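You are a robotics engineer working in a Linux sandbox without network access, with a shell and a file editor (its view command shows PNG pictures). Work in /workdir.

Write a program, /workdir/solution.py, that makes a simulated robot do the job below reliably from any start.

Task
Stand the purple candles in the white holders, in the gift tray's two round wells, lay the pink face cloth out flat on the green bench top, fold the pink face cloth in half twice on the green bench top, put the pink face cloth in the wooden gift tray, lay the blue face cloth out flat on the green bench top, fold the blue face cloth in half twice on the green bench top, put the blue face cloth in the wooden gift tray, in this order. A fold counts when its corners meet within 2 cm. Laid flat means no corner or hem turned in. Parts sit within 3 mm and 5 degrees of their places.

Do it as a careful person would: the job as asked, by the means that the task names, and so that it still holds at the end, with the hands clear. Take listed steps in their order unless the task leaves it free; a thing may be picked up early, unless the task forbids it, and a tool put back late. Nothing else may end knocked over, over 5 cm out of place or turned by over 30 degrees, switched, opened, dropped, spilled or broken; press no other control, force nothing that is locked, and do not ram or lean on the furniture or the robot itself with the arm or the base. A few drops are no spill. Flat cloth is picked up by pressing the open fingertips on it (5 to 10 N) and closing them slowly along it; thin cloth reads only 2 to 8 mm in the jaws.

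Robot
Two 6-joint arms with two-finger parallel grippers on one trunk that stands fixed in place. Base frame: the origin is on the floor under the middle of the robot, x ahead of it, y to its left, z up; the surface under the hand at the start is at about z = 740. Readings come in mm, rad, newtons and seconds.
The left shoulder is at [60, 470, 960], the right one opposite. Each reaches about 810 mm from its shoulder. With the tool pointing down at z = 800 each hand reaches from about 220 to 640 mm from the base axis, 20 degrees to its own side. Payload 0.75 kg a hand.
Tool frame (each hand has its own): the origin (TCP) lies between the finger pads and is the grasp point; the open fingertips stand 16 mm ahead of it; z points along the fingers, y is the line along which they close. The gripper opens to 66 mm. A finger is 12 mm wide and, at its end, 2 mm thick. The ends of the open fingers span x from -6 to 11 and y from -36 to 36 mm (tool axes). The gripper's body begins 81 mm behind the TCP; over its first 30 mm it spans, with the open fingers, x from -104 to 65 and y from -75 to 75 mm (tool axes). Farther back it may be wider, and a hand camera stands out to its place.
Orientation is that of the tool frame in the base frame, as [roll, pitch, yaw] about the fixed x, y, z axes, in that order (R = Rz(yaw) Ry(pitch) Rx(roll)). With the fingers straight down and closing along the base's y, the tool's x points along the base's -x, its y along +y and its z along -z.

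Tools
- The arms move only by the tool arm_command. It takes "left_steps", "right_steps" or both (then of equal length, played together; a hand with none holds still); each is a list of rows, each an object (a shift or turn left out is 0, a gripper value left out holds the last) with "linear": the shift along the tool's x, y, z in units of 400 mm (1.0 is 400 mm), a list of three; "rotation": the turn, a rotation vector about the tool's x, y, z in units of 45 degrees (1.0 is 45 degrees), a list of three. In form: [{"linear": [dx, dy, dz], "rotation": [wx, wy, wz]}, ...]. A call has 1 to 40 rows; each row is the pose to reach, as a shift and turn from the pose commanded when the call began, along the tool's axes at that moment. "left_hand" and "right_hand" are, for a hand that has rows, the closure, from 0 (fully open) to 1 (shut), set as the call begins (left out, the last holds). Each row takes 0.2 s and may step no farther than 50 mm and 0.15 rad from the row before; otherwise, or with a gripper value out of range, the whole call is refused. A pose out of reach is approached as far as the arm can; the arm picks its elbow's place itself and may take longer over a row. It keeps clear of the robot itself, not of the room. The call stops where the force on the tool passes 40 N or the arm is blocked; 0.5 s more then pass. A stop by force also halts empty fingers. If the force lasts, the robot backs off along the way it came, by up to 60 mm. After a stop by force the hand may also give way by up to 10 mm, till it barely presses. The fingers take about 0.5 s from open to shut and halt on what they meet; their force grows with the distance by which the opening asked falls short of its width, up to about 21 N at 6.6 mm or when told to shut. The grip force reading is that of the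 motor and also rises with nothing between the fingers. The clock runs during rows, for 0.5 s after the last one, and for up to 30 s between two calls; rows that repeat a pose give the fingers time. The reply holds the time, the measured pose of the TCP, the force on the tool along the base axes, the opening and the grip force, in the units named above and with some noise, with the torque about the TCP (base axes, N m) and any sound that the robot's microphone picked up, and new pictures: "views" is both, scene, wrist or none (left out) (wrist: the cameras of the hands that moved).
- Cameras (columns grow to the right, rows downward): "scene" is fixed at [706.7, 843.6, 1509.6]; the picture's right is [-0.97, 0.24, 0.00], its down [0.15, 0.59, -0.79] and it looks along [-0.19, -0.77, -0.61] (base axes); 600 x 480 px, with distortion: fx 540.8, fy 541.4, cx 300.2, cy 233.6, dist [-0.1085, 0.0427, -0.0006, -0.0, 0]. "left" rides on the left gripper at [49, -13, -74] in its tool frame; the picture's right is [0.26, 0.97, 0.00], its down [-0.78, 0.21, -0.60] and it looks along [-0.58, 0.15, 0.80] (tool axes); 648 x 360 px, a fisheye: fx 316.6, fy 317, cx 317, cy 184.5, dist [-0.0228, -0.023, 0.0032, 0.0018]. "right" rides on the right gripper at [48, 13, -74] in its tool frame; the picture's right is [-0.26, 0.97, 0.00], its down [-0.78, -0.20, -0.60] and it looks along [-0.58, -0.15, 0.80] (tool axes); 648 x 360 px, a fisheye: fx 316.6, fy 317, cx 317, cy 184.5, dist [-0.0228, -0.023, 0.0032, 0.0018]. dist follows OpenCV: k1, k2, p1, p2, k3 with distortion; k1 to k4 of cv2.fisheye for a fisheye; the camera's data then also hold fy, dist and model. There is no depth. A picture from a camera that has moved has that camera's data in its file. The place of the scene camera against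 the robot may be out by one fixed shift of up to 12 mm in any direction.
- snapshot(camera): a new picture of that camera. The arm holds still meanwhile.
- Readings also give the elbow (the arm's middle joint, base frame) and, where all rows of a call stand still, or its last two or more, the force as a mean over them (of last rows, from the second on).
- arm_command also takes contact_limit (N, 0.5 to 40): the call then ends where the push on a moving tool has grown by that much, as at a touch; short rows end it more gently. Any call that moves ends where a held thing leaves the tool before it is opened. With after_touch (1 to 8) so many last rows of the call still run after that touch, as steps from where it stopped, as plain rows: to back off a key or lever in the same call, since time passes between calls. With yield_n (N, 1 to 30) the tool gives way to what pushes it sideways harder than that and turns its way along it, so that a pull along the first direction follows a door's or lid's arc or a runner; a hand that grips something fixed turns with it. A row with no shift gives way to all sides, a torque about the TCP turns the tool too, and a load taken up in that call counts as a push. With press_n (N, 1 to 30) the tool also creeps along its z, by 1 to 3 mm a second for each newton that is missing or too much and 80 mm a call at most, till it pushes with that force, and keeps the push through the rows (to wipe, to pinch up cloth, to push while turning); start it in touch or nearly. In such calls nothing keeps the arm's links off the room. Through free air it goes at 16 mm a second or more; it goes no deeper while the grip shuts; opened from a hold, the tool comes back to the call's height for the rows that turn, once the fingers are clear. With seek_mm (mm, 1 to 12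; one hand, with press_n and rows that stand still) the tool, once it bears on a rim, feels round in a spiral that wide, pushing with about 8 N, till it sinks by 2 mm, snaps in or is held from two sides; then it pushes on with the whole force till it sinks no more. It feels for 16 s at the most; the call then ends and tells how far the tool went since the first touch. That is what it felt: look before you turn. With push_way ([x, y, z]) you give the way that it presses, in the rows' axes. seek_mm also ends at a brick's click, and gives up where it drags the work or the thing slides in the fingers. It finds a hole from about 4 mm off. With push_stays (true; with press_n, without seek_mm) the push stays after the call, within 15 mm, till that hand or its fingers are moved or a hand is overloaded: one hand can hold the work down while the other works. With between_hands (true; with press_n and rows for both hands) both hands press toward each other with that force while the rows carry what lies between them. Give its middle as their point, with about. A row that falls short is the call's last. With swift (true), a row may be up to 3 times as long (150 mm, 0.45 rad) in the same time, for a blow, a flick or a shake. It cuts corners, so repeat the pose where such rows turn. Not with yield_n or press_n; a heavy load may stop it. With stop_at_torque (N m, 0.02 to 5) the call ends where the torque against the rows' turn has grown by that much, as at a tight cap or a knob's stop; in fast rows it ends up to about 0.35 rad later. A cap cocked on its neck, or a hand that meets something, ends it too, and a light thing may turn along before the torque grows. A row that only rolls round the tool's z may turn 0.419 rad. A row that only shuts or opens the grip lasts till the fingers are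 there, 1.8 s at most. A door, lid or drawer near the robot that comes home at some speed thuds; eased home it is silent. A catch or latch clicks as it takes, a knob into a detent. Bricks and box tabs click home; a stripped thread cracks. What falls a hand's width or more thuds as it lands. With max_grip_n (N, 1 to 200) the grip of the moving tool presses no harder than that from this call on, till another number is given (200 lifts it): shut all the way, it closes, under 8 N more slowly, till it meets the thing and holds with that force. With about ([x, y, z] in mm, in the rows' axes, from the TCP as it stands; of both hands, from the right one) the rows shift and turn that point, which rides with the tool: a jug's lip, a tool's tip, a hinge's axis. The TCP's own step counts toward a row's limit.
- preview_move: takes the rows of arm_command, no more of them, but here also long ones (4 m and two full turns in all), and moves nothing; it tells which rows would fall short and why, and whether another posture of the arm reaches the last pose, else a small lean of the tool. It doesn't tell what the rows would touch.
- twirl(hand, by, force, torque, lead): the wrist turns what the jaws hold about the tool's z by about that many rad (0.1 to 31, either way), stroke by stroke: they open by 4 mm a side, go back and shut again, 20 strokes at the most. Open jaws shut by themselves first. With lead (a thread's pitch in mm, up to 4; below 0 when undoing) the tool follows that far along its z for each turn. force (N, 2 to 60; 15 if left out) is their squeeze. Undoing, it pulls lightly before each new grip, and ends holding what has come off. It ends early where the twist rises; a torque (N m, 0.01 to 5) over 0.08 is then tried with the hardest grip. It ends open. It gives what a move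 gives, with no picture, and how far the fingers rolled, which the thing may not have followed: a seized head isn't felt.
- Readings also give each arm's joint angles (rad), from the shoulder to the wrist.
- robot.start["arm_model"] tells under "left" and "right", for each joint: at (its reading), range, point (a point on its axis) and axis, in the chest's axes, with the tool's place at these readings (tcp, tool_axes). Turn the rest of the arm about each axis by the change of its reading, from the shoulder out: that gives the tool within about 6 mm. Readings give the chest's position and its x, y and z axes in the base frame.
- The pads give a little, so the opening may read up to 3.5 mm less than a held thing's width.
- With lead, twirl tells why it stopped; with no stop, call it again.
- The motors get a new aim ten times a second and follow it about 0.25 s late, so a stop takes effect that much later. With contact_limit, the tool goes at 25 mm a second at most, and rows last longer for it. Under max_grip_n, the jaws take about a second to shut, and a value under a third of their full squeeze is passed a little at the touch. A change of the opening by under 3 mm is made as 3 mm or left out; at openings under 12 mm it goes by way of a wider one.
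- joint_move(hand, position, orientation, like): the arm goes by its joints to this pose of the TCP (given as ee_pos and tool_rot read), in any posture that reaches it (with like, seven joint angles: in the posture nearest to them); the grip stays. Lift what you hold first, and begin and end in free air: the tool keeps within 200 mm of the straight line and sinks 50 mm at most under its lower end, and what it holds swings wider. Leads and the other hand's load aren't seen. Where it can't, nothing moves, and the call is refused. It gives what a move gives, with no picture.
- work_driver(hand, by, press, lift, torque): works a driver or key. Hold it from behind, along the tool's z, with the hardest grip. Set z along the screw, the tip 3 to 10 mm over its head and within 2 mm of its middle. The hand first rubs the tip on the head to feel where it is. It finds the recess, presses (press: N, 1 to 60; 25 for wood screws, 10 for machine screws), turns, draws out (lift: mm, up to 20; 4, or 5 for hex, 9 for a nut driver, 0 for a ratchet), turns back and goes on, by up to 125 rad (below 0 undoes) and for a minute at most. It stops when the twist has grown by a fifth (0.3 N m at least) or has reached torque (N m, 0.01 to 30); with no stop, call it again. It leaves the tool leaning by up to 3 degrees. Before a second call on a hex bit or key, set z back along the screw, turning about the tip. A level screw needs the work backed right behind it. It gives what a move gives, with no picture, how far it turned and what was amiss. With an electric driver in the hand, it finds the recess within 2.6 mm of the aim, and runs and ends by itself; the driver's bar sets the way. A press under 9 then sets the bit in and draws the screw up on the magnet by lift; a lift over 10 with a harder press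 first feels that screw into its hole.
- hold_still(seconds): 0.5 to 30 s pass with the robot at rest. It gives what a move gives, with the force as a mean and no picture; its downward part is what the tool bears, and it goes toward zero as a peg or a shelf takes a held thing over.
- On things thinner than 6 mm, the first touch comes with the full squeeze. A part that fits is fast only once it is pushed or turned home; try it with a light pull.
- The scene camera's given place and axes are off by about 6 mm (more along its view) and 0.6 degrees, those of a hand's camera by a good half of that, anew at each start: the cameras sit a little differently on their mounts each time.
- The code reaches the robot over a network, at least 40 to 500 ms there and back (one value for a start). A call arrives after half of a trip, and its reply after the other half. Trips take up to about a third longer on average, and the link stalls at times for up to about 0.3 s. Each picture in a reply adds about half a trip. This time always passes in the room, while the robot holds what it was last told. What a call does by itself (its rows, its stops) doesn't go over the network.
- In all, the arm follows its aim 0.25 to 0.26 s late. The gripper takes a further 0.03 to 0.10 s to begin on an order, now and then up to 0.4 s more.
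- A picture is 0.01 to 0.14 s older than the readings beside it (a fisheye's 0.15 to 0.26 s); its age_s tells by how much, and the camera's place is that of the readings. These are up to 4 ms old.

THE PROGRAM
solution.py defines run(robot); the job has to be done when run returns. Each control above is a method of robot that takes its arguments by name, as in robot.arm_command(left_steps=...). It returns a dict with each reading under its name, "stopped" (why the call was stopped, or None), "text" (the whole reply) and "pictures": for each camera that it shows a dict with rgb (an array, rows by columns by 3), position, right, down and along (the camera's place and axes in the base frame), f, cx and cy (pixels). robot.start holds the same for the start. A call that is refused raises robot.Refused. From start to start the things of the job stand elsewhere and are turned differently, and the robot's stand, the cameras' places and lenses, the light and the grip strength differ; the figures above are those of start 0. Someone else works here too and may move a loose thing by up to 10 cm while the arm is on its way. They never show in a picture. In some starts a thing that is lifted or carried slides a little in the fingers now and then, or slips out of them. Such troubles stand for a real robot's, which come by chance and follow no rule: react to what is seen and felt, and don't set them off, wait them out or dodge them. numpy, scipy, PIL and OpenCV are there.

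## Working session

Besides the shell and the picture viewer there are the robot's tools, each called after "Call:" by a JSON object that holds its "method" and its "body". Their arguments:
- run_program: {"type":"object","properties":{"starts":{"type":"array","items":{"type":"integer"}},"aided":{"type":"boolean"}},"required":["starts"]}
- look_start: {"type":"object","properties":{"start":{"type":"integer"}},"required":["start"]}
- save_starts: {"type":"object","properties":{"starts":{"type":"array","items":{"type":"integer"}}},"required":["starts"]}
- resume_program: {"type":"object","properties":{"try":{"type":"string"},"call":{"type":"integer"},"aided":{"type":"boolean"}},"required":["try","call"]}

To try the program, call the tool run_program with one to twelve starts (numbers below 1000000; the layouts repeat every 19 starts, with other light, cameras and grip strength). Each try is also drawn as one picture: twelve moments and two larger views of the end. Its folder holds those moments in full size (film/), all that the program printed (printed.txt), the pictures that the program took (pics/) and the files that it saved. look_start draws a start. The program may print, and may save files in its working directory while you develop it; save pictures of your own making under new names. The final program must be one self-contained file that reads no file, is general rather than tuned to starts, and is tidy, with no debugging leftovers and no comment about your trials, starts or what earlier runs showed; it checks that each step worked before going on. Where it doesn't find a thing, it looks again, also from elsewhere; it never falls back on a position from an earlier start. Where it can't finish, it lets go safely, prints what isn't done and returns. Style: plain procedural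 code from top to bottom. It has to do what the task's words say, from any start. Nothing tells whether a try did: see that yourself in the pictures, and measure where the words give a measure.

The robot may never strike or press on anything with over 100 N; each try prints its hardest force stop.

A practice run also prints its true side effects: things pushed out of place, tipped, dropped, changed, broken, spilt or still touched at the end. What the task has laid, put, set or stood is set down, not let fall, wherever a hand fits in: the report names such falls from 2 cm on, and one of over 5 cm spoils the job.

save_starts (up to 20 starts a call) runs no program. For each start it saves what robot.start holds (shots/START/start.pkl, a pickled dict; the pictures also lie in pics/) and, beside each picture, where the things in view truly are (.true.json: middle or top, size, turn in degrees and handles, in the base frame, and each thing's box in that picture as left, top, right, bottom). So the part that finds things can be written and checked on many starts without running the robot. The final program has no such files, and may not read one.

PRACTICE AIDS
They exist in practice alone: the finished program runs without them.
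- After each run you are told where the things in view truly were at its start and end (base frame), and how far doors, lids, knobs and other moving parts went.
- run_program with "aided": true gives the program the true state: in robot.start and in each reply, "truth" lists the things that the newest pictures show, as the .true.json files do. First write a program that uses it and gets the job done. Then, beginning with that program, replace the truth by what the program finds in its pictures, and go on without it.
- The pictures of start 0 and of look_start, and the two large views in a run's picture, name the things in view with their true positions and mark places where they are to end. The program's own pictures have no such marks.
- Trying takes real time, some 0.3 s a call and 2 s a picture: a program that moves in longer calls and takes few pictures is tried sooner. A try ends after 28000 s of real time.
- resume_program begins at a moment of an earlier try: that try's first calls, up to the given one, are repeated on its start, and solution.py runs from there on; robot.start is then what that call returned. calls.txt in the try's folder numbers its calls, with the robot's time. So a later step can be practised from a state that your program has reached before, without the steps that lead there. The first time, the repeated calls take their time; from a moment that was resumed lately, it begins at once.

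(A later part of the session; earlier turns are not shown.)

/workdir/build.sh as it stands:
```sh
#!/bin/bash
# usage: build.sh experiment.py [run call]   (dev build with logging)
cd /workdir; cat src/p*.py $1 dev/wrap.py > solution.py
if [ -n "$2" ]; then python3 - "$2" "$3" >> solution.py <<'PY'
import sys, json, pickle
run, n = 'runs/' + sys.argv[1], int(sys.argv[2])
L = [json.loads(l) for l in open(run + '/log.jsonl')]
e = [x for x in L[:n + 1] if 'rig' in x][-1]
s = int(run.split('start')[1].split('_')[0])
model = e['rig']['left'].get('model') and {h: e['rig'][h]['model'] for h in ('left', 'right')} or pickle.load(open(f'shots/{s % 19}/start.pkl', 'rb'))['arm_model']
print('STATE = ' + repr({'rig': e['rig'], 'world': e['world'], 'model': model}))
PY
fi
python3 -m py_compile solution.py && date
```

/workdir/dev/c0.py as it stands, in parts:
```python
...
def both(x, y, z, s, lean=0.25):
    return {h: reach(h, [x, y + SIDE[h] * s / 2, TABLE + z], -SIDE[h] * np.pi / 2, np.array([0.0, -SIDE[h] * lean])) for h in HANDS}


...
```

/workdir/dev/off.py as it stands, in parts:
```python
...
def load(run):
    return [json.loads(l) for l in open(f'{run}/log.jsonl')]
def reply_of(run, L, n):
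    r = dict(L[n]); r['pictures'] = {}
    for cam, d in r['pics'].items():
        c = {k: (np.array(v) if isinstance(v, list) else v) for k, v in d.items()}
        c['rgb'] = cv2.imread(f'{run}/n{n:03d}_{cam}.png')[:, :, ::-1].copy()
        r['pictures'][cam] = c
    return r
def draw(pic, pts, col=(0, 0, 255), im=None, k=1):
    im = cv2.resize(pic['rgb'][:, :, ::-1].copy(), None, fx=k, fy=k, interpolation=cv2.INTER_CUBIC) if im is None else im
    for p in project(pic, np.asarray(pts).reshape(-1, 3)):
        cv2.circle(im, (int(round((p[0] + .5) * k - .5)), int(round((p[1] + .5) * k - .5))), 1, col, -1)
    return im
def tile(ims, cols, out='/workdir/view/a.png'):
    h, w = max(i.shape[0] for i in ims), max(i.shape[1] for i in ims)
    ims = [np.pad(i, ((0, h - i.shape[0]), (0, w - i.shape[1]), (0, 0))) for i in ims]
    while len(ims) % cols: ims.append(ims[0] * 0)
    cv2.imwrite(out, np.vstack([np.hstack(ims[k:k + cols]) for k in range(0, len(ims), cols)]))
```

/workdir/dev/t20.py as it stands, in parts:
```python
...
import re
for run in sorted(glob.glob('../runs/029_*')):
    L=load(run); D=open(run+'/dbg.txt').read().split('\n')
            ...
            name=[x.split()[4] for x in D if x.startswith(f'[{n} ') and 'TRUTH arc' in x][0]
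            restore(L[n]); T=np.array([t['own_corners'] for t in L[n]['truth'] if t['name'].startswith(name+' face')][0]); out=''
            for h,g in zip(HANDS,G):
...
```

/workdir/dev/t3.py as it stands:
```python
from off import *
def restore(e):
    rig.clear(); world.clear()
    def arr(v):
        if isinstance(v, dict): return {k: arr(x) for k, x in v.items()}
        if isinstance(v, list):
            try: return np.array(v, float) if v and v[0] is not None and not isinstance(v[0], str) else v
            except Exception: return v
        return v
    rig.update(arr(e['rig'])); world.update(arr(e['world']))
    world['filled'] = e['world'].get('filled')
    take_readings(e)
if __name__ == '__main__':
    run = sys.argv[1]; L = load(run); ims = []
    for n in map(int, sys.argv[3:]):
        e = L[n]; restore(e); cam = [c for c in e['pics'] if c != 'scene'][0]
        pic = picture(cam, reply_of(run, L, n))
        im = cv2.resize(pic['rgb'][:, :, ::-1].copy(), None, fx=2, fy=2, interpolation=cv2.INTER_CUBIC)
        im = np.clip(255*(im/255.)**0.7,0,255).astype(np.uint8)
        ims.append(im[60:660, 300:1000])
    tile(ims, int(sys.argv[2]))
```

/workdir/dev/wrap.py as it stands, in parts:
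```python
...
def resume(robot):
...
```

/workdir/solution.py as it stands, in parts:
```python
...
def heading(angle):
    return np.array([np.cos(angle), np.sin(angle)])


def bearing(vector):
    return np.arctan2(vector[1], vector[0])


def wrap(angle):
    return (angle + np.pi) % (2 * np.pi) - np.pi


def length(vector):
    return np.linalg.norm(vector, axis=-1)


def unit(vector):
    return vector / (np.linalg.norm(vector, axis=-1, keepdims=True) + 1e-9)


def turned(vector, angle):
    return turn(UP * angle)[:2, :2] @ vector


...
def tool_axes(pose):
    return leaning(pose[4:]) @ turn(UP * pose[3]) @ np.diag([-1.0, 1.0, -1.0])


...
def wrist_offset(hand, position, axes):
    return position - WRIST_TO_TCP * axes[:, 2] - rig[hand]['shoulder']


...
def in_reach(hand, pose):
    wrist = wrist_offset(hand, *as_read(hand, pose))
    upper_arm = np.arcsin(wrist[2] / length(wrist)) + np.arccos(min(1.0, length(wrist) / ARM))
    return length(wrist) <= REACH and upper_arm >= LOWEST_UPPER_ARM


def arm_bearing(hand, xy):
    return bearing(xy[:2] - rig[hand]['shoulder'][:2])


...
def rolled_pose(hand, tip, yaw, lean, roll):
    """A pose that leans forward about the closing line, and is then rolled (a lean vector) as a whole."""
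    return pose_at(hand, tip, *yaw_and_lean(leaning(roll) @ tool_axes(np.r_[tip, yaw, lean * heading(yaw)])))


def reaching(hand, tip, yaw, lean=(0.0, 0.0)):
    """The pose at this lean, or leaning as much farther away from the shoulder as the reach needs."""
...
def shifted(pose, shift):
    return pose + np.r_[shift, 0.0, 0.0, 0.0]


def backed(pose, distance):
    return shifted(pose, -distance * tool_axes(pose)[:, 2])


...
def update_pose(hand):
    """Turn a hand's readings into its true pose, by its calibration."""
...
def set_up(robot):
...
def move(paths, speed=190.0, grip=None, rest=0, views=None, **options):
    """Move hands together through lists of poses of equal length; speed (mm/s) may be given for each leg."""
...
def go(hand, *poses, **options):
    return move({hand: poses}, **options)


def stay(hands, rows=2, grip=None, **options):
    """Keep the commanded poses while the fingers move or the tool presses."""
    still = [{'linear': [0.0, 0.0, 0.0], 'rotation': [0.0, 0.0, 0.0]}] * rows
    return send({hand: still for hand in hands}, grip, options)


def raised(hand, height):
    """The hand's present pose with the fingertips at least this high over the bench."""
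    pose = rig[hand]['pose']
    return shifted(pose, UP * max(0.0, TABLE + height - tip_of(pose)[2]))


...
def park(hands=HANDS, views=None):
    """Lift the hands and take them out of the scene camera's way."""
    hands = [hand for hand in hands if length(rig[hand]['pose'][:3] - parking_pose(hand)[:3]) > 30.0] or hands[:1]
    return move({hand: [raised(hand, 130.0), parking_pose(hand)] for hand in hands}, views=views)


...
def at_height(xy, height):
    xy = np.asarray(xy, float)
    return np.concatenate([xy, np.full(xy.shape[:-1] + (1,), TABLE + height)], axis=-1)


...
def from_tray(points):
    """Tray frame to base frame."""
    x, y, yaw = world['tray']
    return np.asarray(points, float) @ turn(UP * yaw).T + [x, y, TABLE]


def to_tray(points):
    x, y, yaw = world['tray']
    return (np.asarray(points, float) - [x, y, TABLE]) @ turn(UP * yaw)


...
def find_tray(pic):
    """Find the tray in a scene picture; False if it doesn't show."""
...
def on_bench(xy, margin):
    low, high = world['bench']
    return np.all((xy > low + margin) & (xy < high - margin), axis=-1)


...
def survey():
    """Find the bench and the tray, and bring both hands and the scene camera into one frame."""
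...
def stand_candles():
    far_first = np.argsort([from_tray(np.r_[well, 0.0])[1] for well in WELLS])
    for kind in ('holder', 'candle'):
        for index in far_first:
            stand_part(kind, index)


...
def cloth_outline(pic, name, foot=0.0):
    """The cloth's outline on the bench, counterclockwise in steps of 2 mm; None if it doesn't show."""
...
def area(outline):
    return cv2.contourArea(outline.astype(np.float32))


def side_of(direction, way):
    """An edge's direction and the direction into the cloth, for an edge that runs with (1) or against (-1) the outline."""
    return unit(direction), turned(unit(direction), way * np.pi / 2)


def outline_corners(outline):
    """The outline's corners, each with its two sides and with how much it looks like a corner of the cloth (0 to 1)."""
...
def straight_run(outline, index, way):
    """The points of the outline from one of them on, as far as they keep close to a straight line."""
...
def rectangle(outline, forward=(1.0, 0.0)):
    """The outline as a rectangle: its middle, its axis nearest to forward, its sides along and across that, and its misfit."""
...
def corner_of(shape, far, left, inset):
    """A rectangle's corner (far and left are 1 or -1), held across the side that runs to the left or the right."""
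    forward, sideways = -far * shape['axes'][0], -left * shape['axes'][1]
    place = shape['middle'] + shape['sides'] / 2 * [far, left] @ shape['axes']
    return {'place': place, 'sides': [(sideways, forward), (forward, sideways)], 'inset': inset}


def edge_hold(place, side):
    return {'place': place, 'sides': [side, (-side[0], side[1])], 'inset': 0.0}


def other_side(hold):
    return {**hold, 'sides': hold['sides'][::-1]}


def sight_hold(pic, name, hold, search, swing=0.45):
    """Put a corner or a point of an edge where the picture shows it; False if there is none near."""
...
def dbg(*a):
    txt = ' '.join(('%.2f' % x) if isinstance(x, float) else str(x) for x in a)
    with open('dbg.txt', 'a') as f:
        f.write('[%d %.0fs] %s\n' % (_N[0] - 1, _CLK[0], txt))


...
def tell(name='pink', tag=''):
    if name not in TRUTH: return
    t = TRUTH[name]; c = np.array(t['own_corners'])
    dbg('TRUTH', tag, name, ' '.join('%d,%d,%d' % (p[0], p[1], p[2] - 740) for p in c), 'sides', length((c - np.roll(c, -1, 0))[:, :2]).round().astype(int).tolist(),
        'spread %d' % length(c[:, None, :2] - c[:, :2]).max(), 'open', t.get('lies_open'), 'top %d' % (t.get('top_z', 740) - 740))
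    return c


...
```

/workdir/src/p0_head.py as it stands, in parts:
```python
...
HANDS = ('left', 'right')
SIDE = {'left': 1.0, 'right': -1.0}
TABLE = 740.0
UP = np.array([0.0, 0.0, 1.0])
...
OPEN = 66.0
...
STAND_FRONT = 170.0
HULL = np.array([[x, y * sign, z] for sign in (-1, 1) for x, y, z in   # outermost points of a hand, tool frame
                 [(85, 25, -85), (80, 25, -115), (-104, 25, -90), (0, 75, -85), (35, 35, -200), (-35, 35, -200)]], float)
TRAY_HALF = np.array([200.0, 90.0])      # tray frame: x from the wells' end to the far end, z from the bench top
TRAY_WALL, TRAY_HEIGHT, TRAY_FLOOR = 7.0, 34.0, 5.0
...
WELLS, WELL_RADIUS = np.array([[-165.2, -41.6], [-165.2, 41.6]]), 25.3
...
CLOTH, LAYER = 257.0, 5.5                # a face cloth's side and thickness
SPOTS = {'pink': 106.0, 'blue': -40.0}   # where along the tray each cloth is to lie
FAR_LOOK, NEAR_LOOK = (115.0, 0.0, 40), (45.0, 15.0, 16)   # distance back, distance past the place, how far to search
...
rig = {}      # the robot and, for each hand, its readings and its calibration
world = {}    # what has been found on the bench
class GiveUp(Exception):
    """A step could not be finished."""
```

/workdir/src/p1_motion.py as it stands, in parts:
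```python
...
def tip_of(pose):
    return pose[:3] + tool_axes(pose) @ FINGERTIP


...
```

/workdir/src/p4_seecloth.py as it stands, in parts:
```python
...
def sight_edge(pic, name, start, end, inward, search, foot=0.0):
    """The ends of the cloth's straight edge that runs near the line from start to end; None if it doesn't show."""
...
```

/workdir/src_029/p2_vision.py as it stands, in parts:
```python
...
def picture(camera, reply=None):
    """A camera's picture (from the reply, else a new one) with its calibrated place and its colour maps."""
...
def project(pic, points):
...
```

```bash
cd /workdir/dev && cat > t21.py <<'E'
from t3 import *
ims=[]
for run,n,h,name in [('029_start1',229,'left','blue'),('029_start7',131,'left','pink'),('029_start8',163,'left','pink'),('029_start11',328,'right','blue'),('029_start8',163,'right','pink'),('029_start6',149,'left','pink')]:
    run='../runs/'+run; L=load(run); restore(L[n]); pic=picture(h,reply_of(run,L,n))
    T=np.array([t['own_corners'] for t in L[n]['truth'] if t['name'].startswith(name+' face')][0])
    im=draw(pic,T); im=draw(pic,[tip_of(rig[h]['pose'])],(0,255,0),im)
    for p in project(pic,T): cv2.circle(im,(int(p[0]),int(p[1])),5,(0,0,255),1)
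    cv2.putText(im,f'{run[-7:]} {n} {h} age {pic.get("age_s")}',(2,350),0,.5,(0,255,255)); ims.append(cv2.resize(im,None,fx=.8,fy=.8))
    print(run,n,h,np.degrees(rig[h]['tilt']),rig[h]['shift'],rig[h]['pose'],project(pic,T).round().tolist())
tile(ims,3)
E
python3 t21.py
```

```text
../runs/029_start1 229 left [-2.41 -1.96  1.02] [-1.83 -0.88  3.37] [378.37  67.62 813.97  -1.7    0.    -0.2 ] [[256.0, 329.0], [324.0, 126.0], [207.0, -23.0], [197.0, 263.0]]
../runs/029_start7 131 left [-4.72  1.19  5.13] [1.58 3.98 0.44] [396.78  48.48 808.24  -1.53   0.01  -0.15] [[319.0, 46.0], [242.0, 340.0], [181.0, 267.0], [206.0, -54.0]]
../runs/029_start8 163 left [ 1.42  4.15 -1.14] [ 3.56  6.82 -4.86] [399.46 150.52 812.64  -1.54   0.01  -0.12] [[251.0, 340.0], [327.0, 99.0], [190.0, -23.0], [177.0, 281.0]]
../runs/029_start11 328 right [-4.11  0.79  6.06] [ 4.4   4.33 -7.47] [ 379.4  -176.07  812.73    1.62   -0.      0.12] [[379.0, 346.0], [312.0, 62.0], [466.0, 5.0], [442.0, 285.0]]
../runs/029_start8 163 right [-0.5   1.17 -2.47] [-6.08 -8.45 -5.08] [396.52 -77.05 798.12   1.8    0.07   0.15] [[283.0, 131.0], [323.0, 365.0], [389.0, 318.0], [479.0, 121.0]]
../runs/029_start6 149 left [-1.29  0.69 -0.47] [ 2.05  1.37 -0.54] [379.15  71.17 813.26  -1.52   0.02  -0.13] [[203.0, 290.0], [263.0, 361.0], [327.0, 130.0], [186.0, 21.0]]
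```

View /workdir/view/a.png

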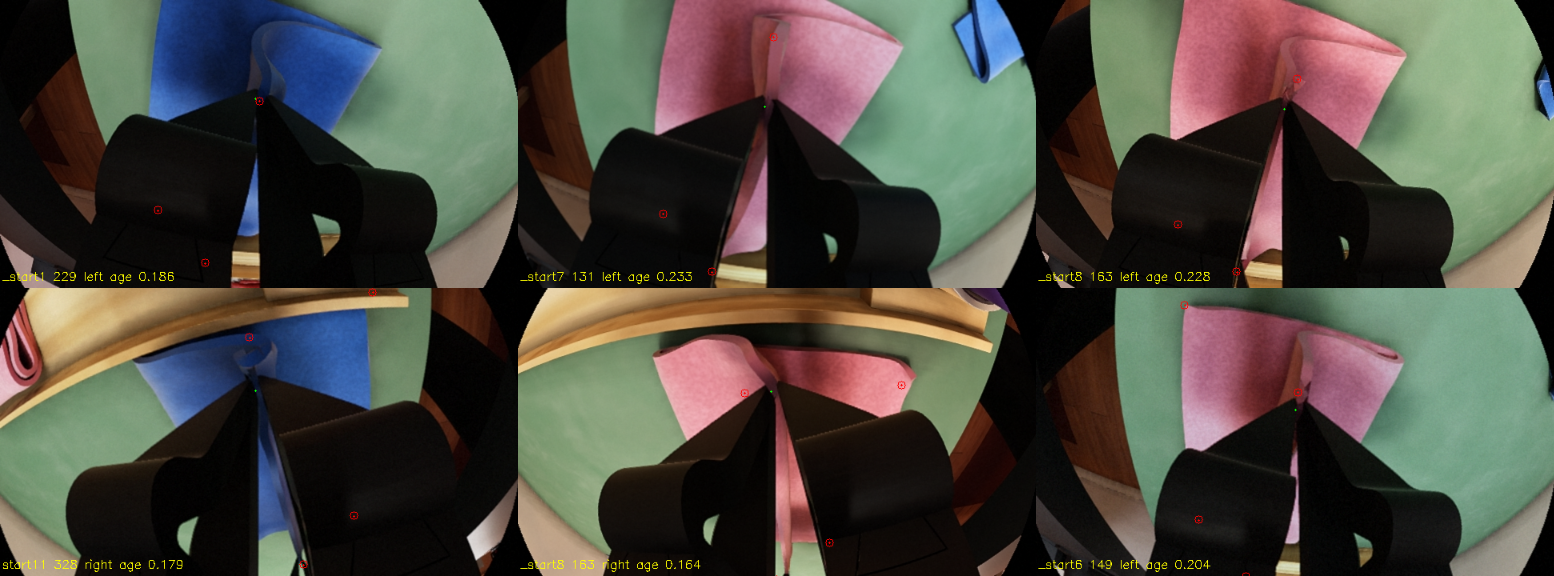

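```bash
cd /workdir && cat > src/p5_cloth.py <<'E'
# ---------------------------------------------------------------- taking hold of cloth

def hull_of(pose):
    return pose[:3] + HULL @ tool_axes(pose).T


def can_take(hand, pose):
    """Whether the hand reaches a pose, clear of its stand, the tray, the candles and what stands beside the bench."""
    points = hull_of(pose)
    local = to_tray(points)
    least = np.select([points[:, 0] < STAND_FRONT + 6.0, length(local[:, None, :2] - WELLS).min(axis=1) < 50.0,
                       np.all(np.abs(local[:, :2]) < TRAY_HALF + 12.0, axis=1),
                       np.abs(points[:, 1] - world['bench'][:, 1].mean()) > np.ptp(world['bench'][:, 1]) / 2 + 45.0],
                      [135.0, 88.0, TRAY_HEIGHT + 8.0, 80.0], 15.0)
    return np.all(local[:, 2] > least) and abs(pose[3] - arm_bearing(hand, pose)) < 2.6 and in_reach(hand, pose)


def clears_arm(pose, other, other_pose):
    """Whether a hand in this pose keeps away from the other arm."""
    arm = rig[other]['shoulder'] + np.linspace(0.0, 0.85, 12)[:, None] * wrist_offset(other, other_pose[:3], tool_axes(other_pose))
    return length(hull_of(pose)[:, None, :2] - arm[:, :2]).min() > 110.0


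def holding(hands):
    return all(0.4 < rig[hand]['width'] < 22.0 for hand in hands)


def carry(stations, **options):
    """Take cloth through stations, each a pose by hand; None if it slipped or the hands were held up."""
    reply = move({hand: [station[hand] for station in stations] for hand in stations[0]}, **options)
    arrived = all(length(rig[hand]['pose'][:3] - pose[:3]) < 45.0 for hand, pose in stations[-1].items())
    if not (arrived and holding(stations[0])): dbg('CARRY FAILED', arrived, [rig[h]['width'] for h in stations[0]])
    return reply if arrived and holding(stations[0]) else None


def pressing(hands, force):
    way = np.mean([rig[hand]['sent_axes'].T @ -UP for hand in hands], axis=0)
    return {'press_n': force, 'push_way': way.tolist()}


def correct_height(hand, error):
    rig[hand]['shift'] = rig[hand]['shift'] - UP * np.clip(error, -5.0, 5.0)
    update_pose(hand)


def let_go_of_cloth(hands, opening=40.0):
    stay(hands, 2, grip=opening)
    move({hand: [raised(hand, 60.0)] for hand in hands})


def look_at_holds(name, holds, poses, look):
    """Bring the hands, turned as in poses, over their holds and correct these; gives the hands that don't see theirs."""
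    back, past, search = look
    paths = {}
    for hand, pose in poses.items():
        view = backed(shifted(pose, at_height(holds[hand]['place'] + past * heading(pose[3]), 0.0) - tip_of(pose)), back)
        paths[hand] = [raised(hand, 130.0), shifted(view, UP * 25.0), view] if look == FAR_LOOK else [view]
    reply = move(paths, speed=200.0 if look == FAR_LOOK else 140.0, grip=30.0, rest=2, views='wrist')
    return [hand for hand in holds if not sight_hold(picture(hand, reply), name, holds[hand], search)]


def pinch_ways(hand, hold, swings, wanted_lean):
    """The cost, the lean and the pose of each way in which a hand can pinch a hold across its first side."""
    (along, inward), ways = hold['sides'][0], []
    tip = at_height(hold['place'] + hold['inset'] * along + (3.0 if V['pinch'] == 'A' else 8.0) * inward, 0.0)
    for swing, lean in itertools.product(swings, np.arange(-0.6, 0.86, 0.06)):
        pose = rolled_pose(hand, tip, bearing(along) + swing, lean, (0.0 if V['pinch'] == 'A' else 0.08) * inward)
        if in_reach(hand, backed(pose, 100.0)) and can_take(hand, shifted(pose, UP * -4.0)):
            ways.append((abs(np.sin(swing)) + abs(lean - wanted_lean), lean, pose))
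    return ways


def hand_extent(lean):
    """How far a hand stands out from its fingertips in the direction in which it faces."""
    return max(104.0 * np.cos(lean) - 100.0 * np.sin(lean), 50.0 - 216.0 * np.sin(lean))


def pinch_poses(holds):
    """The best poses for one hand or for both to pinch their holds, or None."""
    if len(holds) == 1:
        (hand, hold), = holds.items()
        ways = [way for choice in (hold, other_side(hold))
                for way in pinch_ways(hand, choice, (0.0, 0.5, -0.5, np.pi, np.pi + 0.5, np.pi - 0.5), 0.0)]
        return {hand: min(ways, key=lambda way: way[0])[2]} if ways else None
    spacing = length(holds['left']['place'] - holds['right']['place']) - sum(hold['inset'] for hold in holds.values())
    ways = itertools.product(*(pinch_ways(hand, holds[hand], (0.0, 0.25, -0.25, 0.5, -0.5), 0.24) for hand in HANDS))
    for left, right in sorted(ways, key=lambda pair: pair[0][0] + pair[1][0]):
        if (hand_extent(left[1]) + hand_extent(right[1]) + 20.0 < spacing
                and clears_arm(left[2], 'right', right[2]) and clears_arm(right[2], 'left', left[2])):
            return {'left': left[2], 'right': right[2]}
    return None


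def touch_down(poses, opening, force):
    """Press the open fingertips on the bench or the cloth; gives the height of each hand's lower fingertip."""
    hands = list(poses)
    move({hand: [raised(hand, 32.0)] + [shifted(pose, UP * height) for height in (28.0, 11.0, 0.0)]
          for hand, pose in poses.items()}, speed=[120.0, 140.0, 100.0, 40.0], grip=opening)
    stay(hands, 6, **pressing(hands, force))
    return {hand: tip_of(rig[hand]['pose'])[2] - abs(rig[hand]['axes'][2, 1]) * opening / 2 - TABLE for hand in hands}


def pinch(poses):
    """Pinch up cloth; gives the hands that come away empty."""
    hands, heights = list(poses), touch_down(poses, 30.0 if V['pinch'] == 'A' else 40.0, 6.5)
    stay(hands, 4, grip=0.0, **pressing(hands, 6.5))
    for hand in hands: dbg('pinched', hand, poses[hand], 'z %.1f' % heights[hand], tip_of(rig[hand]['pose']) - tip_of(poses[hand]), V['pinch'], 'W', rig[hand]['width'])
    empty = [hand for hand in hands if not holding([hand])]
    for hand in hands:
        if 0.4 < rig[hand]['width'] < THIN:
            correct_height(hand, 0.6 * (heights[hand] - 2.0))
    if empty:
        let_go_of_cloth(hands)
    return empty


def take_holds(name, holds, doubts):
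    """Close in on holds by the hands' cameras and pinch them; False, with the places noted as doubtful, if that fails."""
    places, poses = {hand: hold['place'] for hand, hold in holds.items()}, pinch_poses(holds)
    for look in (FAR_LOOK, NEAR_LOOK):
        unseen = look_at_holds(name, holds, poses, look)
        poses = pinch_poses(holds)
        if unseen or poses is None:
            dbg('NOT SIGHTED' if poses else 'NO POSES')
            doubts += [(places[hand], 0.3 if unseen or len(holds) == 1 else 0.55) for hand in unseen or holds]
            return False
    empty = pinch(poses)
    doubts += [(places[hand], 0.6) for hand in empty]
    return not empty


def straddling(hand, pin, outward, gap, drop, yaw, lean):
    """The pose with one fingertip at pin and the other one farther out by gap and lower by drop."""
    return rolled_pose(hand, pin + np.r_[gap * outward, -drop] / 2, yaw, lean, -np.arctan2(drop, gap) * outward)


def scoop(hand, name, corner, lean, depth, thickness):
    """Grip all layers of a folded cloth's side edge by a near corner; False if the hand comes away empty.

    The upper finger pins the layers at a depth from the edge while the lower one slides under them.
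    """
    inward, forward = corner['sides'][0]
    view = {hand: rolled_pose(hand, at_height(corner['place'], 0.0), bearing(forward), lean, 0.45 * inward)}
    if any(look_at_holds(name, {hand: corner}, view, look) for look in (FAR_LOOK, NEAR_LOOK)):
        return False
    edge = edge_hold(corner['place'] + corner['inset'] * forward, (forward, inward))

    def jaws(gap):
        pin = at_height(edge['place'] + depth * inward, thickness)
        return straddling(hand, pin, -inward, gap, thickness, bearing(forward), lean), np.hypot(gap, thickness)

    if look_at_holds(name, {hand: edge}, {hand: jaws(depth)[0]}, NEAR_LOOK):
        return False
    pose, opening = jaws(1.25 * depth)
    lowest = touch_down({hand: pose}, opening, 5.5)[hand]
    correct_height(hand, lowest)
    for share in (0.88, 0.6, 0.4):
        pose, opening = jaws(share * depth)
        go(hand, pose, speed=25.0, grip=opening, rest=1, **pressing([hand], 5.5))
    stay([hand], 4, grip=0.0, **pressing([hand], 5.5))
    dbg('scooped', hand, 'z %.1f depth %.1f' % (lowest, (tip_of(rig[hand]['pose'])[:2] - edge['place']) @ inward), 'W', rig[hand]['width'], 'lean %.2f' % lean)
    return holding([hand])


def unhand(ways, steps, lean):
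    """Let go of an edge: the inner finger pins the cloth while the outer one leaves it, the given way."""
    hands = list(ways)
    stay(hands, 5, **pressing(hands, 3.5))
    pins = {hand: tip_of(rig[hand]['pose']) - np.r_[(rig[hand]['width'] / 2 + 1.0) * ways[hand], -steps[0][1] / 3] for hand in hands}
    yaws = {hand: min((bearing(ways[hand]) + side * np.pi / 2 for side in (1, -1)),
                      key=lambda yaw: abs(wrap(yaw - rig[hand]['pose'][3]))) for hand in hands}
    dbg('pins', list(pins.values()))
    for gap, drop in steps:
        move({hand: [straddling(hand, pins[hand], ways[hand], gap, drop, yaws[hand], lean)] for hand in hands},
             speed=30.0, grip=np.hypot(gap, drop), rest=1, **pressing(hands, 3.5))
    move({hand: [raised(hand, 40.0), raised(hand, 75.0)] for hand in hands}, speed=[60.0, 150.0])


# ---------------------------------------------------------------- laying a cloth out flat

def work_line():
    """The y of a flat cloth's middle: beside the tray, far enough from it for the cameras to see its edge."""
    gap = 46.0 if world['eye'][1] < world['tray'][1] else 36.0
    return max(world['tray'][1] + TRAY_HALF[1] + gap + CLOTH / 2, -40.0)


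def drag_out(hand):
    """Let the cloth hang from one hand and draw it out along the bench; gives the doubt about the place let go."""
    start, thin = max(world['tray'][1] + TRAY_HALF[1] + 55.0, -45.0), rig[hand]['width'] < THIN
    end = min(start + 355.0, world['bench'][1, 1] - 40.0) if hand == 'left' else start + 150.0
    pose = rig[hand]['pose']
    lifted = [raised(hand, 190.0 if pose[1] > start - 100.0 else 340.0), reaching(hand, at_height([385.0, start + 60.0], 375.0), 0.0)]
    drawn = [reaching(hand, at_height([385.0, y], height), 0.0)
             for y, height in ((start, 360.0), ((start + end) / 2, 185.0), (end, 10.0))]
    if carry([{hand: pose} for pose in lifted], speed=200.0):
        carry([{hand: pose} for pose in drawn], speed=170.0)
    let_go_of_cloth([hand], 50.0)
    return [(rig[hand]['pose'][:2], 0.65 if thin else 0.45)]


def facing_pair(middle, height, spacing):
    """Poses of both hands that hold a hem across the robot's front."""
    lean = next(lean for lean in np.arange(0.25 if height > 100.0 else 0.15, 1.5, 0.05) if 2 * hand_extent(lean) + 20.0 < spacing)
    return {hand: reaching(hand, at_height(middle + [0.0, SIDE[hand] * spacing / 2], height),
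                           -SIDE[hand] * np.pi / 2, np.array([0.0, -SIDE[hand] * lean])) for hand in HANDS}


def lay_down(holds):
    """Let the cloth hang between both hands and lay it down toward the robot; gives the doubts about the places let go."""
    full, corners = CLOTH - 35.0, [SIDE[hand] for hand in HANDS if holds[hand]['inset'] > 0.0]
    gap, near = length(tip_of(rig['left']['pose']) - tip_of(rig['right']['pose'])), 296.0 if V['pinch'] == 'A' else 304.0
    trust = {hand: 0.6 if rig[hand]['width'] < THIN else 0.35 for hand in HANDS}
    spacing = min(full, gap + (15.0 if len(corners) == 2 else 3.0))
    across = work_line() + sum(corners) * (full - spacing) / 2
    across = next((y for y in across + np.arange(0.0, 150.0, 10.0)
                   if can_take('right', facing_pair(np.array([near, y]), 6.0, spacing)['right'])), across + 150.0)
    top = 280.0 if len(corners) == 2 else 340.0
    start, hung = {hand: raised(hand, 50.0) for hand in HANDS}, facing_pair(np.array([470.0, across]), top, spacing)
    stations = [start]
    for share in (0.25, 0.5, 0.75):
        poses = {hand: start[hand] + share * (hung[hand] - start[hand]) for hand in HANDS}
        line = tip_of(poses['left']) - tip_of(poses['right'])
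        stations.append({hand: shifted(poses[hand], SIDE[hand] * unit(line) * (gap - length(line)) / 2) for hand in HANDS})
    way = [facing_pair(np.array([x, across]), height, spacing)
           for x, height in ((610.0, top), (470.0, 160.0), (near + 37.0, 40.0), (near, 6.0))]
    if not (carry(stations + [hung], speed=170.0) and carry(way[:1], rest=1) and carry(way[1:], speed=150.0)):
        return free_hands()
    let_go_of_cloth(HANDS)
    return [(rig[hand]['pose'][:2], trust[hand]) for hand in HANDS]


def free_hands():
    """After a move that went wrong: lay down what still hangs from a hand, and open both."""
    high = [hand for hand in HANDS if holding([hand]) and tip_of(rig[hand]['pose'])[2] > TABLE + 45.0]
    shut = [hand for hand in HANDS if rig[hand]['width'] < 22.0 and hand not in high[:1]]
    if shut:
        let_go_of_cloth(shut)
    if not high:
        return []
    park([hand for hand in HANDS if hand != high[0]])
    return drag_out(high[0])


def hem_holds(outline, corners):
    """Pairs of holds along a stretch of the outline that begins at a corner, each with its merit."""
    pairs = []
    for first, second in itertools.permutations(corners, 2):
        line = second['place'] - first['place']
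        facing = min(first['sides'][0][0] @ unit(line), -second['sides'][1][0] @ unit(line))
        if 0.75 * CLOTH < length(line) < CLOTH + 18.0 and facing > 0.8:
            pairs.append((1.5 * first['merit'] * second['merit'] * facing, first, other_side(second)))
    for corner, way in itertools.product(corners, (1, -1)):
        run = straight_run(outline, corner['index'], way)
        span = min(length(run[-1] - corner['place']) - 18.0, CLOTH - 20.0)
        if span > 135.0:
            index = np.abs(length(run - corner['place']) - span).argmin()
            point = edge_hold(run[index], side_of(run[index - 20] - run[index], -way))
            pairs.append((0.9 * corner['merit'] * span / CLOTH, corner if way == 1 else other_side(corner), point))
    return pairs


def spread_out(name, outline, both_hands, doubts):
    """One move toward a flat cloth: lay it down by a hem if both hands can take one, else draw it out by a corner."""
    corners = outline_corners(outline)
    for corner in corners:
        corner['merit'] *= np.prod([trust for place, trust in doubts if length(corner['place'] - place) < 38.0])
        corner['merit'] *= 1.0 if on_bench(corner['place'], -20.0) else 0.3
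    options = [(merit, dict(zip(HANDS, holds))) for merit, *pair in hem_holds(outline, corners) if both_hands
               for holds in (pair, pair[::-1]) if merit > 0.33
               and unit(holds[0]['place'] - holds[1]['place'])[1] > -0.35]
    options.sort(key=lambda option: -option[0] - 0.01 * unit(option[1]['left']['place'] - option[1]['right']['place'])[1])
    toward_camera = unit(world['eye'][:2] - outline.mean(axis=0))
    corners.sort(key=lambda corner: -corner['merit'] * (1.0 + 0.3 * unit(corner['place'] - outline.mean(axis=0)) @ toward_camera))
    options += [(corner['merit'], {hand: corner}) for hand in HANDS for corner in corners]
    for merit, holds in options:
        if pinch_poses(holds):
            dbg('PLAN', '%.2f' % merit, {h: (x['place'], x['inset']) for h, x in holds.items()})
            if take_holds(name, holds, doubts):
                doubts[:] = lay_down(holds) if len(holds) == 2 else drag_out(*holds)
            return len(holds)
    raise GiveUp('the %s face cloth is out of reach' % name)


def make_room(name, pic):
    """Draw a cloth that waits its turn out of the place where the other one is spread; False if there is no need."""
    outline = cloth_outline(pic, name)
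    if outline is None:
        return False
    inside = np.minimum(575.0 - outline[:, 0], work_line() + CLOTH / 2 + 30.0 - outline[:, 1])
    index = inside.argmax()
    holds = {'left': edge_hold(outline[index], side_of(outline[(index + 6) % len(outline)] - outline[index - 6], 1))}
    if inside[index] < 0.0 or not pinch_poses(holds):
        return False
    dbg('MAKE ROOM', outline[index], inside[index])
    if take_holds(name, holds, []):
        goal = np.array([640.0, world['bench'][1, 1] - 90.0])
        carry([{'left': pose} for pose in (raised('left', 120.0), *(reaching('left', at_height(goal, height), 0.0) for height in (120.0, 35.0)))])
        let_go_of_cloth(['left'])
    return True


# ---------------------------------------------------------------- folding and packing

def far_corners(shape):
    return {hand: corner_of(shape, 1, SIDE[hand], 17.0) for hand in HANDS}


def fold_once(name, shape):
    """Bring the far corners onto the near ones with both hands; False if that went wrong.

    Drawing the cloth taut first tells how much of it went into the fingers. The upper half is laid a little to the
    right, as the second fold takes up more of the lower half.
    """
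    holds, (forward, left) = far_corners(shape), shape['axes']
    if not take_holds(name, holds, []):
        return False
    tell(name, 'pinched')
    goals = {hand: corner_of(shape, -1, SIDE[hand], hold['inset']) for hand, hold in holds.items()}
    taut = {hand: reaching(hand, at_height(tip_of(rig[hand]['pose'])[:2] + 18.0 * forward, 9.0), rig[hand]['pose'][3],
                           rig[hand]['pose'][4:]) for hand in HANDS}
    if carry([taut], speed=60.0) is None:
        return False
    starts = {hand: rig[hand]['pose'] for hand in HANDS}
    tell(name, 'taut'); dbg('taut tips', [tip_of(p) for p in starts.values()], 'insets', [round(g['inset']) for g in goals.values()])
    for hand, goal in goals.items():
        goal['place'] += holds[hand]['place'] - far_corners(shape)[hand]['place'] + 38.0 * forward

    def station(share, height, twist=0.0, aside=0.0):
        poses = {}
        for hand, goal in goals.items():
            start, tip, along = starts[hand], tip_of(starts[hand])[:2], goal['sides'][0][0]
            gathered = np.clip(CLOTH - (tip - goal['place']) @ forward, 8.0, 42.0)
            end = goal['place'] + goal['inset'] * along + gathered * forward - aside * left
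            yaw = start[3] + min(1.0, 2 * share) * wrap(bearing(along) - start[3])
            poses[hand] = reaching(hand, at_height(tip * (1 - share) + end * share, height), yaw - SIDE[hand] * twist,
                                   start[4:] * (1 - share) + 0.1 * heading(yaw) * share)
        return poses

    arc = [(0.06, 38.0), (0.25, 82.0), (0.5, 98.0, 0.1), (0.7, 86.0, 0.25), (0.83, 62.0, 0.35)]
    reply = carry([station(*step) for step in arc], speed=120.0, rest=2, views='wrist')
    if reply is None:
        return False
    for hand, goal in goals.items():
        sight_hold(picture(hand, reply), name, goal, 26, 0.2)
    tell(name, 'arc'); dbg('goals', [g['place'] for g in goals.values()], 'gathered', [round(CLOTH - (tip_of(starts[h])[:2] - g['place']) @ forward) for h, g in goals.items()])
    low = {'A': 13.0, 'B': 24.0, 'C': 11.0}[V['f1']]
    if carry([station(0.96, low + 15.0, 0.0, 6.0), station(1.0, low, 0.0, 6.0)], speed=60.0, rest=1, views='wrist') is None:
        return False
    tell(name, 'down'); dbg('fold 1 at', [tip_of(rig[h]['pose']) for h in HANDS], [tip_of(rig[h]['pose']) - tip_of(station(1.0, low, 0.0, 6.0)[h]) for h in HANDS])
    if V['f1'] == 'A':
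        let_go_of_cloth(HANDS, 30.0)
    elif V['f1'] == 'B':
        stay(HANDS, 2, grip=55.0)
        carry([station(1.06, 40.0, 0.0, 6.0), station(1.08, 70.0, 0.0, 6.0)], speed=100.0) if 0 else move({h: [station(1.06, 40.0, 0.0, 6.0)[h], station(1.08, 70.0, 0.0, 6.0)[h]] for h in HANDS}, speed=100.0)
    else:
        unhand({hand: -forward for hand in HANDS}, [(16.0, 0.0), (32.0, 0.0), (50.0, 0.0)], 0.1)
    return True


def fold_again(name, shape):
    """Draw the strip to the left and turn its left half over like a page; False if that went wrong."""
    hand, lean, corner = 'left', 0.15, corner_of(shape, -1, 1, V['inset2'])
    if not scoop(hand, name, corner, lean, 36.0, 6.5):
        return False
    tip, span = tip_of(rig[hand]['pose'])[:2], CLOTH - 33.0

    def page(place, height, roll, axis):
        return {hand: rolled_pose(hand, at_height(place, height), bearing(axis) - np.pi / 2, lean, roll * axis)}

    nearest = next(y for y in np.arange(0.0, 400.0, 5.0)
                   if in_reach(hand, page([tip[0], y], 25.0, 0.7, np.array([0.0, 1.0]))[hand]))
    start, axis = np.array([tip[0], max(nearest + span - 15.0, tip[1] + 25.0)]), heading(np.pi / 2 - 0.08)
    reply = carry([{hand: shifted(rig[hand]['pose'], UP * 14.0)}, page(start, 20.0, -0.45, axis)], speed=120.0, rest=1, views='both')
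    if reply is None:
        return False
    start, forward = tip_of(rig[hand]['pose'])[:2], turned(axis, -np.pi / 2)
    beside = start + (CLOTH / 2 - corner['inset']) * forward
    crease = sight_edge(picture('scene', reply), name, beside - 200.0 * axis, beside - 40.0 * axis, -forward, 40.0, 3.0)
    axis = axis if crease is None else unit(crease[1] - crease[0])
    forward = turned(axis, -np.pi / 2)
    edge = edge_hold(start - span * axis - (corner['inset'] - 36.0) * forward, (forward, axis))
    tell(name, 'dragged')
    dbg('tail', start - span * axis, 'axis %.1f' % np.degrees(bearing(axis)), crease is not None, 'W', rig[hand]['width'], 'tip', tip_of(rig[hand]['pose']))

    def station(share, height, roll):
        return page(start - share * ((start - edge['place']) @ axis - 25.0) * axis, height, roll, axis)

    arc = [(0.06, 42.0, -0.3), (0.25, 78.0, -0.1), (0.5, 92.0, 0.2), (0.66, 84.0, 0.4), (0.8, 64.0, 0.45)]
    reply = carry([station(*step) for step in arc], speed=120.0, rest=2, views='wrist')
    if reply is None:
        return False
    sight_hold(picture(hand, reply), name, edge, 26, 0.15)
    way = {'A': [(0.94, 39.0, 0.7), (1.0, 25.0, 0.7)], 'B': [(0.94, 46.0, 0.45), (1.0, 36.0, 0.45)], 'C': [(0.94, 38.0, 0.5), (1.0, 19.0, 0.5)]}[V['f2']]
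    if carry([station(*step) for step in way], speed=60.0, rest=1) is None:
        return False
    dbg('fold 2 at', tip_of(rig[hand]['pose']), tip_of(rig[hand]['pose']) - tip_of(station(*way[1])[hand]), 'W', rig[hand]['width'], 'edge', edge['place'], 'gathered %.0f' % (CLOTH + 3.0 - (start - edge['place']) @ axis))
    if V['f2'] == 'A':
        stay([hand], 2, grip=26.0)
        go(hand, station(1.12, 45.0, 0.6)[hand], station(1.17, 85.0, 0.4)[hand], speed=80.0)
    elif V['f2'] == 'B':
        stay([hand], 2, grip=58.0)
        go(hand, station(1.08, 60.0, 0.4)[hand], station(1.1, 90.0, 0.3)[hand], speed=80.0)
    else:
        unhand({hand: -axis}, [(20.0, 7.0), (35.0, 5.0), (54.0, 2.0)], lean)
    return True


def put_in_tray(name, shape):
    """Carry the folded cloth by its open edge and lay it in the tray; False if it didn't get there."""
    hand, yaw, corner = 'right', world['tray'][2], corner_of(shape, -1, -1, V['inset3'])
    way = [(40.0, 165.0, 0.7), (35.0, 115.0, 0.65), (0.0, 75.0, 0.6), (-20.0, 45.0, 0.6), (-28.0, 22.0, 0.6)]
    if V['t'] == 'B':
        way[3:] = [(-12.0, 58.0, 0.55), (-22.0, 44.0, 0.5)]
    if V['t'] == 'C':
        way[3:] = [(-18.0, 45.0, 0.65), (-24.0, 16.0, 0.7)]

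    def station(across, height, roll, lean):
        tip = from_tray([SPOTS[name] - shape['sides'][0] / 2 + corner['inset'], across, height])
        return rolled_pose(hand, tip, yaw, lean, roll * heading(yaw + np.pi / 2))

    def reaches(lean):
        grasp = rolled_pose(hand, at_height(corner['place'] + [corner['inset'], 25.0], 5.0), 0.0, lean, np.array([0.0, 0.4]))
        return all(in_reach(hand, pose) for pose in [grasp] + [station(*step, lean) for step in way])

    lean = next(filter(reaches, np.arange(0.0, 0.7, 0.05)), 0.7)
    if not scoop(hand, name, corner, lean, 38.0, 17.0):
        return False
    pose = rig[hand]['pose']
    dbg('can take', [bool(can_take(hand, station(*step, lean))) for step in way])
    if not carry([{hand: shifted(pose, UP * 35.0)}, {hand: shifted(pose, [0.0, -10.0, 150.0])}, {hand: station(*way[0], lean)}],
                 speed=[100.0, 120.0, 120.0], rest=2):
        return False
    dbg('over tray W', rig[hand]['width']); tell(name, 'over')
    if not carry([{hand: station(*step, lean)} for step in way[1:]], speed=80.0, rest=1, views='wrist'):
        return False
    if V['t'] == 'A':
        stay([hand], 2, grip=34.0)
        go(hand, station(-50.0, 48.0, 0.55, lean), station(-66.0, 100.0, 0.4, lean), speed=80.0)
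    elif V['t'] == 'B':
        stay([hand], 2, grip=60.0)
        go(hand, station(-36.0, 70.0, 0.4, lean), station(-45.0, 105.0, 0.3, lean), speed=80.0)
    else:
        unhand({hand: -heading(yaw + np.pi / 2)}, [(22.0, 14.0), (34.0, 12.0), (48.0, 8.0)], lean)
    return True


def take_out(name, shape):
    """Pinch the uppermost corner of a cloth in the tray and draw the cloth out on the bench again."""
    tip = at_height(corner_of(shape, -1, -1, 0.0)['place'] + 28.0 * shape['axes'].sum(axis=0), 18.0)
    touch_down({'right': reaching('right', tip, world['tray'][2])}, 36.0, 5.0)
    stay(['right'], 4, grip=0.0, **pressing(['right'], 5.0))
    dbg('take out W', rig['right']['width'])
    return drag_out('right') if holding(['right']) else free_hands()


def has_shape(shape, folds):
    """Whether the outline is that of a cloth that lies flat (0 folds) or is neatly folded once or twice."""
    wanted = np.array([[CLOTH, CLOTH], [CLOTH / 2 + 3.0, CLOTH + 4.0], [CLOTH / 2 + 6.0, CLOTH / 2 + 5.0]])[folds]
    return np.abs(shape['sides'] - wanted).max() < 16.0 and shape['misfit'] < (17.0, 19.0, 24.0)[folds]


E
sed -i 's/^CLOTH, LAYER = 257.0, 5.5 .*/&\nTHIN = 3.6                               # a single layer reads less than this in the jaws/' src/p0_head.py
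python3 - <<'E'
s=open('/workdir/src/p5_cloth.py').read()
s=s.replace("carry([station(1.06, 40.0, 0.0, 6.0), station(1.08, 70.0, 0.0, 6.0)], speed=100.0) if 0 else ","")
open('/workdir/src/p5_cloth.py','w').write(s)
E
cat > dev/x2.py <<'E'
V = dict(pinch='A', f1='A', f2='A', t='A', inset2=48.0, inset3=55.0)
RNG = [None]


def pick_variants():
    r = RNG[0]
    V.update(pinch=str(r.choice(list('AB'))), f1=str(r.choice(list('ABC'))), f2=str(r.choice(list('ABC'))), t=str(r.choice(list('ABC'))),
             inset2=float(r.choice([36.0, 56.0])), inset3=float(r.choice([50.0, 72.0])))


def nudge(name, holds, way, height, yaws):
    hands, force = list(holds), float(RNG[0].choice([2.0, 4.5]))
    poses = {h: reaching(h, at_height(holds[h], height), yaws[h], 0.15 * heading(yaws[h])) for h in hands}
    move({h: [raised(h, 60.0), shifted(poses[h], UP * 40.0), shifted(poses[h], UP * 8.0), poses[h]] for h in hands}, speed=[150, 150, 100, 30], grip=0.0)
    stay(hands, 8, **pressing(hands, force))
    tell(name, 'prenudge'); a = [tip_of(rig[h]['pose']) for h in hands]
    move({h: [shifted(rig[h]['pose'], np.r_[10.0 * way, 0.0])] for h in hands}, speed=15.0, rest=2, **pressing(hands, force))
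    dbg('NUDGE', force, a, [tip_of(rig[h]['pose']) - p for h, p in zip(hands, a)])
    move({h: [raised(h, 60.0)] for h in hands}, speed=100.0, grip=None)
    stay(hands, 2, grip=30.0)
    tell(name, 'postnudge')


def check_views(name, shape, folds, hand=None):
    f, l = shape['axes']; h = 18.0 if folds == 3 else 0.0
    if folds == 1:
        paths = {}
        for k in HANDS:
            yaw = bearing(-SIDE[k] * l)
            paths[k] = [raised(k, 110.0), reaching(k, at_height(shape['middle'] + SIDE[k] * l * (shape['sides'][1] / 2 + 6.0), 90.0), yaw, 0.05 * heading(yaw))]
        move(paths, grip=OPEN, rest=2, views='wrist'); tell(name, 'check1')
        return
    for tag, d, back, height, lean in [('y', f, shape['sides'][0] / 2, 100.0, 0.0), ('x', l, shape['sides'][1] / 2, 100.0, 0.0), ('side', l, shape['sides'][1] / 2 + 25.0, 65.0, 0.55)]:
        if folds == 2 and tag == 'side': continue
        tip = at_height(shape['middle'] - d * back - (f * 45.0 if tag == 'side' else 0.0), height + h)
        go(hand, raised(hand, 110.0), reaching(hand, tip, bearing(d), lean * d), grip=OPEN, rest=2, views='wrist'); tell(name, 'check%d%s' % (folds, tag))


def pack_cloth(name, rounds, until):
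    folds, doubts, stale, widest, rooms, checked = 0, [], 0, 0.0, 0, 0
    while _CLK[0] < until:
        doubts += free_hands()
        pic = picture('scene', park(views='scene'))
        tell(name, 'folds %d' % folds)
        if name == 'pink' and folds == 0 and rooms < 3 and make_room('blue', pic):
            rooms += 1
            continue
        outline = cloth_outline(pic, name)
        if outline is None:
            continue
        if np.all(np.abs(to_tray(at_height(outline.mean(axis=0), 0.0))[:2]) < TRAY_HALF):
            shape = rectangle(cloth_outline(pic, name, 18.0), heading(world['tray'][2]))
            dbg('in tray', shape['sides'], 'misfit %.0f' % shape['misfit'], to_tray(at_height(shape['middle'], 0.0))[:2] - [SPOTS[name], 0.0])
            if folds == 3:
                check_views(name, shape, 3, 'right')
                rounds -= 1
                if rounds == 0 or _CLK[0] > until - 200:
                    return
            doubts, folds = take_out(name, shape), 0
            continue
        shape = rectangle(outline)
        dbg('SHAPE', folds, shape['sides'], 'misfit %.0f area %.2f' % (shape['misfit'], area(outline) / CLOTH ** 2), shape['middle'])
        if folds == 3 or not has_shape(shape, folds):
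            folds = 0
        if folds in (1, 2) and checked != folds:
            checked = folds
            check_views(name, shape, folds, 'right')
            if RNG[0].random() < 0.22:
                f, l = shape['axes']
                if folds == 1:
                    nudge(name, {h: corner_of(shape, -1, SIDE[h], 0)['place'] + 32.0 * f - SIDE[h] * 20.0 * l for h in HANDS}, -f, 8.0, {h: bearing(-SIDE[h] * l) for h in HANDS})
                else:
                    nudge(name, {'right': corner_of(shape, -1, -1, 0)['place'] + 25.0 * f + 35.0 * l}, -l, 19.0, {'right': bearing(l)})
                continue
            if folds == 1:
                park(['right'])
        if folds == 2:
            find_tray(pic)
            folds += put_in_tray(name, shape)
        elif folds == 1:
            folds += fold_again(name, shape)
        elif has_shape(shape, 0) and shape['axes'][0, 0] > 0.96 and pinch_poses(far_corners(shape)):
            pick_variants(); dbg('VARIANTS', V)
            if pinch_poses(far_corners(shape)):
                folds += fold_once(name, shape)
            stale, widest, doubts, checked = 0, 0.0, [], 0
        else:
            V['pinch'] = str(RNG[0].choice(list('AB')))
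            stale = 0 if area(outline) > 1.03 * widest else stale + 1
            widest = max(widest, area(outline))
            if spread_out(name, outline, stale < 2, doubts) == 1:
                stale, widest = 0, 0.0


def run(robot):
    set_up(robot)
    RNG[0] = np.random.default_rng(int(abs(rig['left']['read_at'][0] * 1000 + rig['right']['read_at'][1] * 77)))
    survey()
    stand_candles()
    dbg('CANDLES DONE')
    try:
        pack_cloth('pink', 3, 1050.0)
        dbg('PACKED pink')
        pack_cloth('blue', 4, 1600.0)
        dbg('PACKED blue')
    except GiveUp as problem:
        dbg('GAVE UP', problem)
    free_hands()
    park()
E
./build.sh dev/x2.py; grep -n "GAVEUP\|GAVE UP\|Error" -r runs/029_start14/dbg.txt runs/029_start15/dbg.txt | head; python3 -m pyflakes solution.py 2>/dev/null | head
```

```text
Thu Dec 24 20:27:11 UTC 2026
```

```bash
cd /workdir && python3 - <<'E'
s=open('dev/x2.py').read()
s=s[:s.index('def run(robot)')]+'''def run(robot):
    resume(robot)
    world['eye'] = picture('scene')['position']
    RNG[0] = np.random.default_rng(1)
    global pick_variants
    pick_variants = lambda: V.update(pinch='B', f1='C', f2='C', t='C', inset2=48.0, inset3=55.0)
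    pack_cloth('pink', 2, _CLK[0] + 330.0)
'''
s=s.replace("RNG[0].random() < 0.22","True").replace("_CLK[0] > until - 200","_CLK[0] > until - 60")
open('dev/x3.py','w').write(s)
E
./build.sh dev/x3.py 029_start1 111; ls runs | tail -3; sed -n 110,113p runs/029_start1/calls.txt | cut -c1-150
```

```text
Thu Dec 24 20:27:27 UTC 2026
029_start7
029_start8
029_start9
110 197.7 s arm_command
111 201.7 s arm_command
112 206.5 s arm_command
113 208.4 s arm_command
```

Call:
{"method": "resume_program", "body": {"try": "029_start1", "call": 111, "aided": true}}

```text
start 1: the program ran to its end; ended at 543 s after 149 calls; force stops 0; side effects: none; picture: runs/030_start1/film.png
truly, at the start (base frame, mm): white votive holder middle [304.0, 125.0, 764.0], turned 178.0 degrees; purple votive candle middle [358.0, -108.0, 774.0], turned 140.0 degrees; white votive holder middle [469.0, -126.0, 764.0], turned -1.0 degrees; purple votive candle middle [313.0, -25.0, 774.0], turned -24.0 degrees; pink face cloth middle [372.0, 292.0, 758.0], its own corners [[366.0, 367.0, 743.0], [330.0, 258.0, 743.0], [375.0, 246.0, 754.0], [463.0, 382.0, 743.0]], 40% lying open; green bench top top [599.0, -5.0, 740.0], turned -90.0 degrees; wooden gift tray top [526.0, -290.0, 745.0], turned -90.0 degrees; blue face cloth middle [604.0, 311.0, 766.0], its own corners [[610.0, 375.0, 743.0], [606.0, 272.0, 743.0], [566.0, 199.0, 747.0], [657.0, 304.0, 768.0]], 25% lying open; lantern knob middle [359.0, 490.0, 754.0], turned 90.0 degrees; cream pillar candle middle [359.0, 565.0, 778.0], turned -90.0 degrees; lantern roof middle [519.0, 555.0, 776.0], turned -90.0 degrees; wooden gift tray middle [494.0, -290.0, 757.0], turned -90.0 degrees
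truly, at the end (base frame, mm): white votive holder middle [332.0, -242.0, 769.0], turned 130.0 degrees; purple votive candle middle [333.0, -325.0, 785.0], turned 95.0 degrees; white votive holder middle [333.0, -325.0, 769.0], turned -39.0 degrees; purple votive candle middle [332.0, -242.0, 785.0], turned -84.0 degrees; pink face cloth middle [409.0, -39.0, 743.0], its own corners [[536.0, -167.0, 752.0], [536.0, 89.0, 743.0], [279.0, 87.0, 746.0], [280.0, -167.0, 743.0]], 100% lying open; green bench top top [599.0, -5.0, 740.0], turned -90.0 degrees; wooden gift tray top [530.0, -285.0, 745.0], turned -90.0 degrees; blue face cloth middle [604.0, 311.0, 766.0], its own corners [[610.0, 375.0, 743.0], [606.0, 272.0, 743.0], [566.0, 199.0, 747.0], [657.0, 304.0, 768.0]], 25% lying open; wooden gift tray middle [498.0, -285.0, 757.0], turned -90.0 degrees; lantern knob middle [359.0, 490.0, 754.0], turned 90.0 degrees
real 688 s
```

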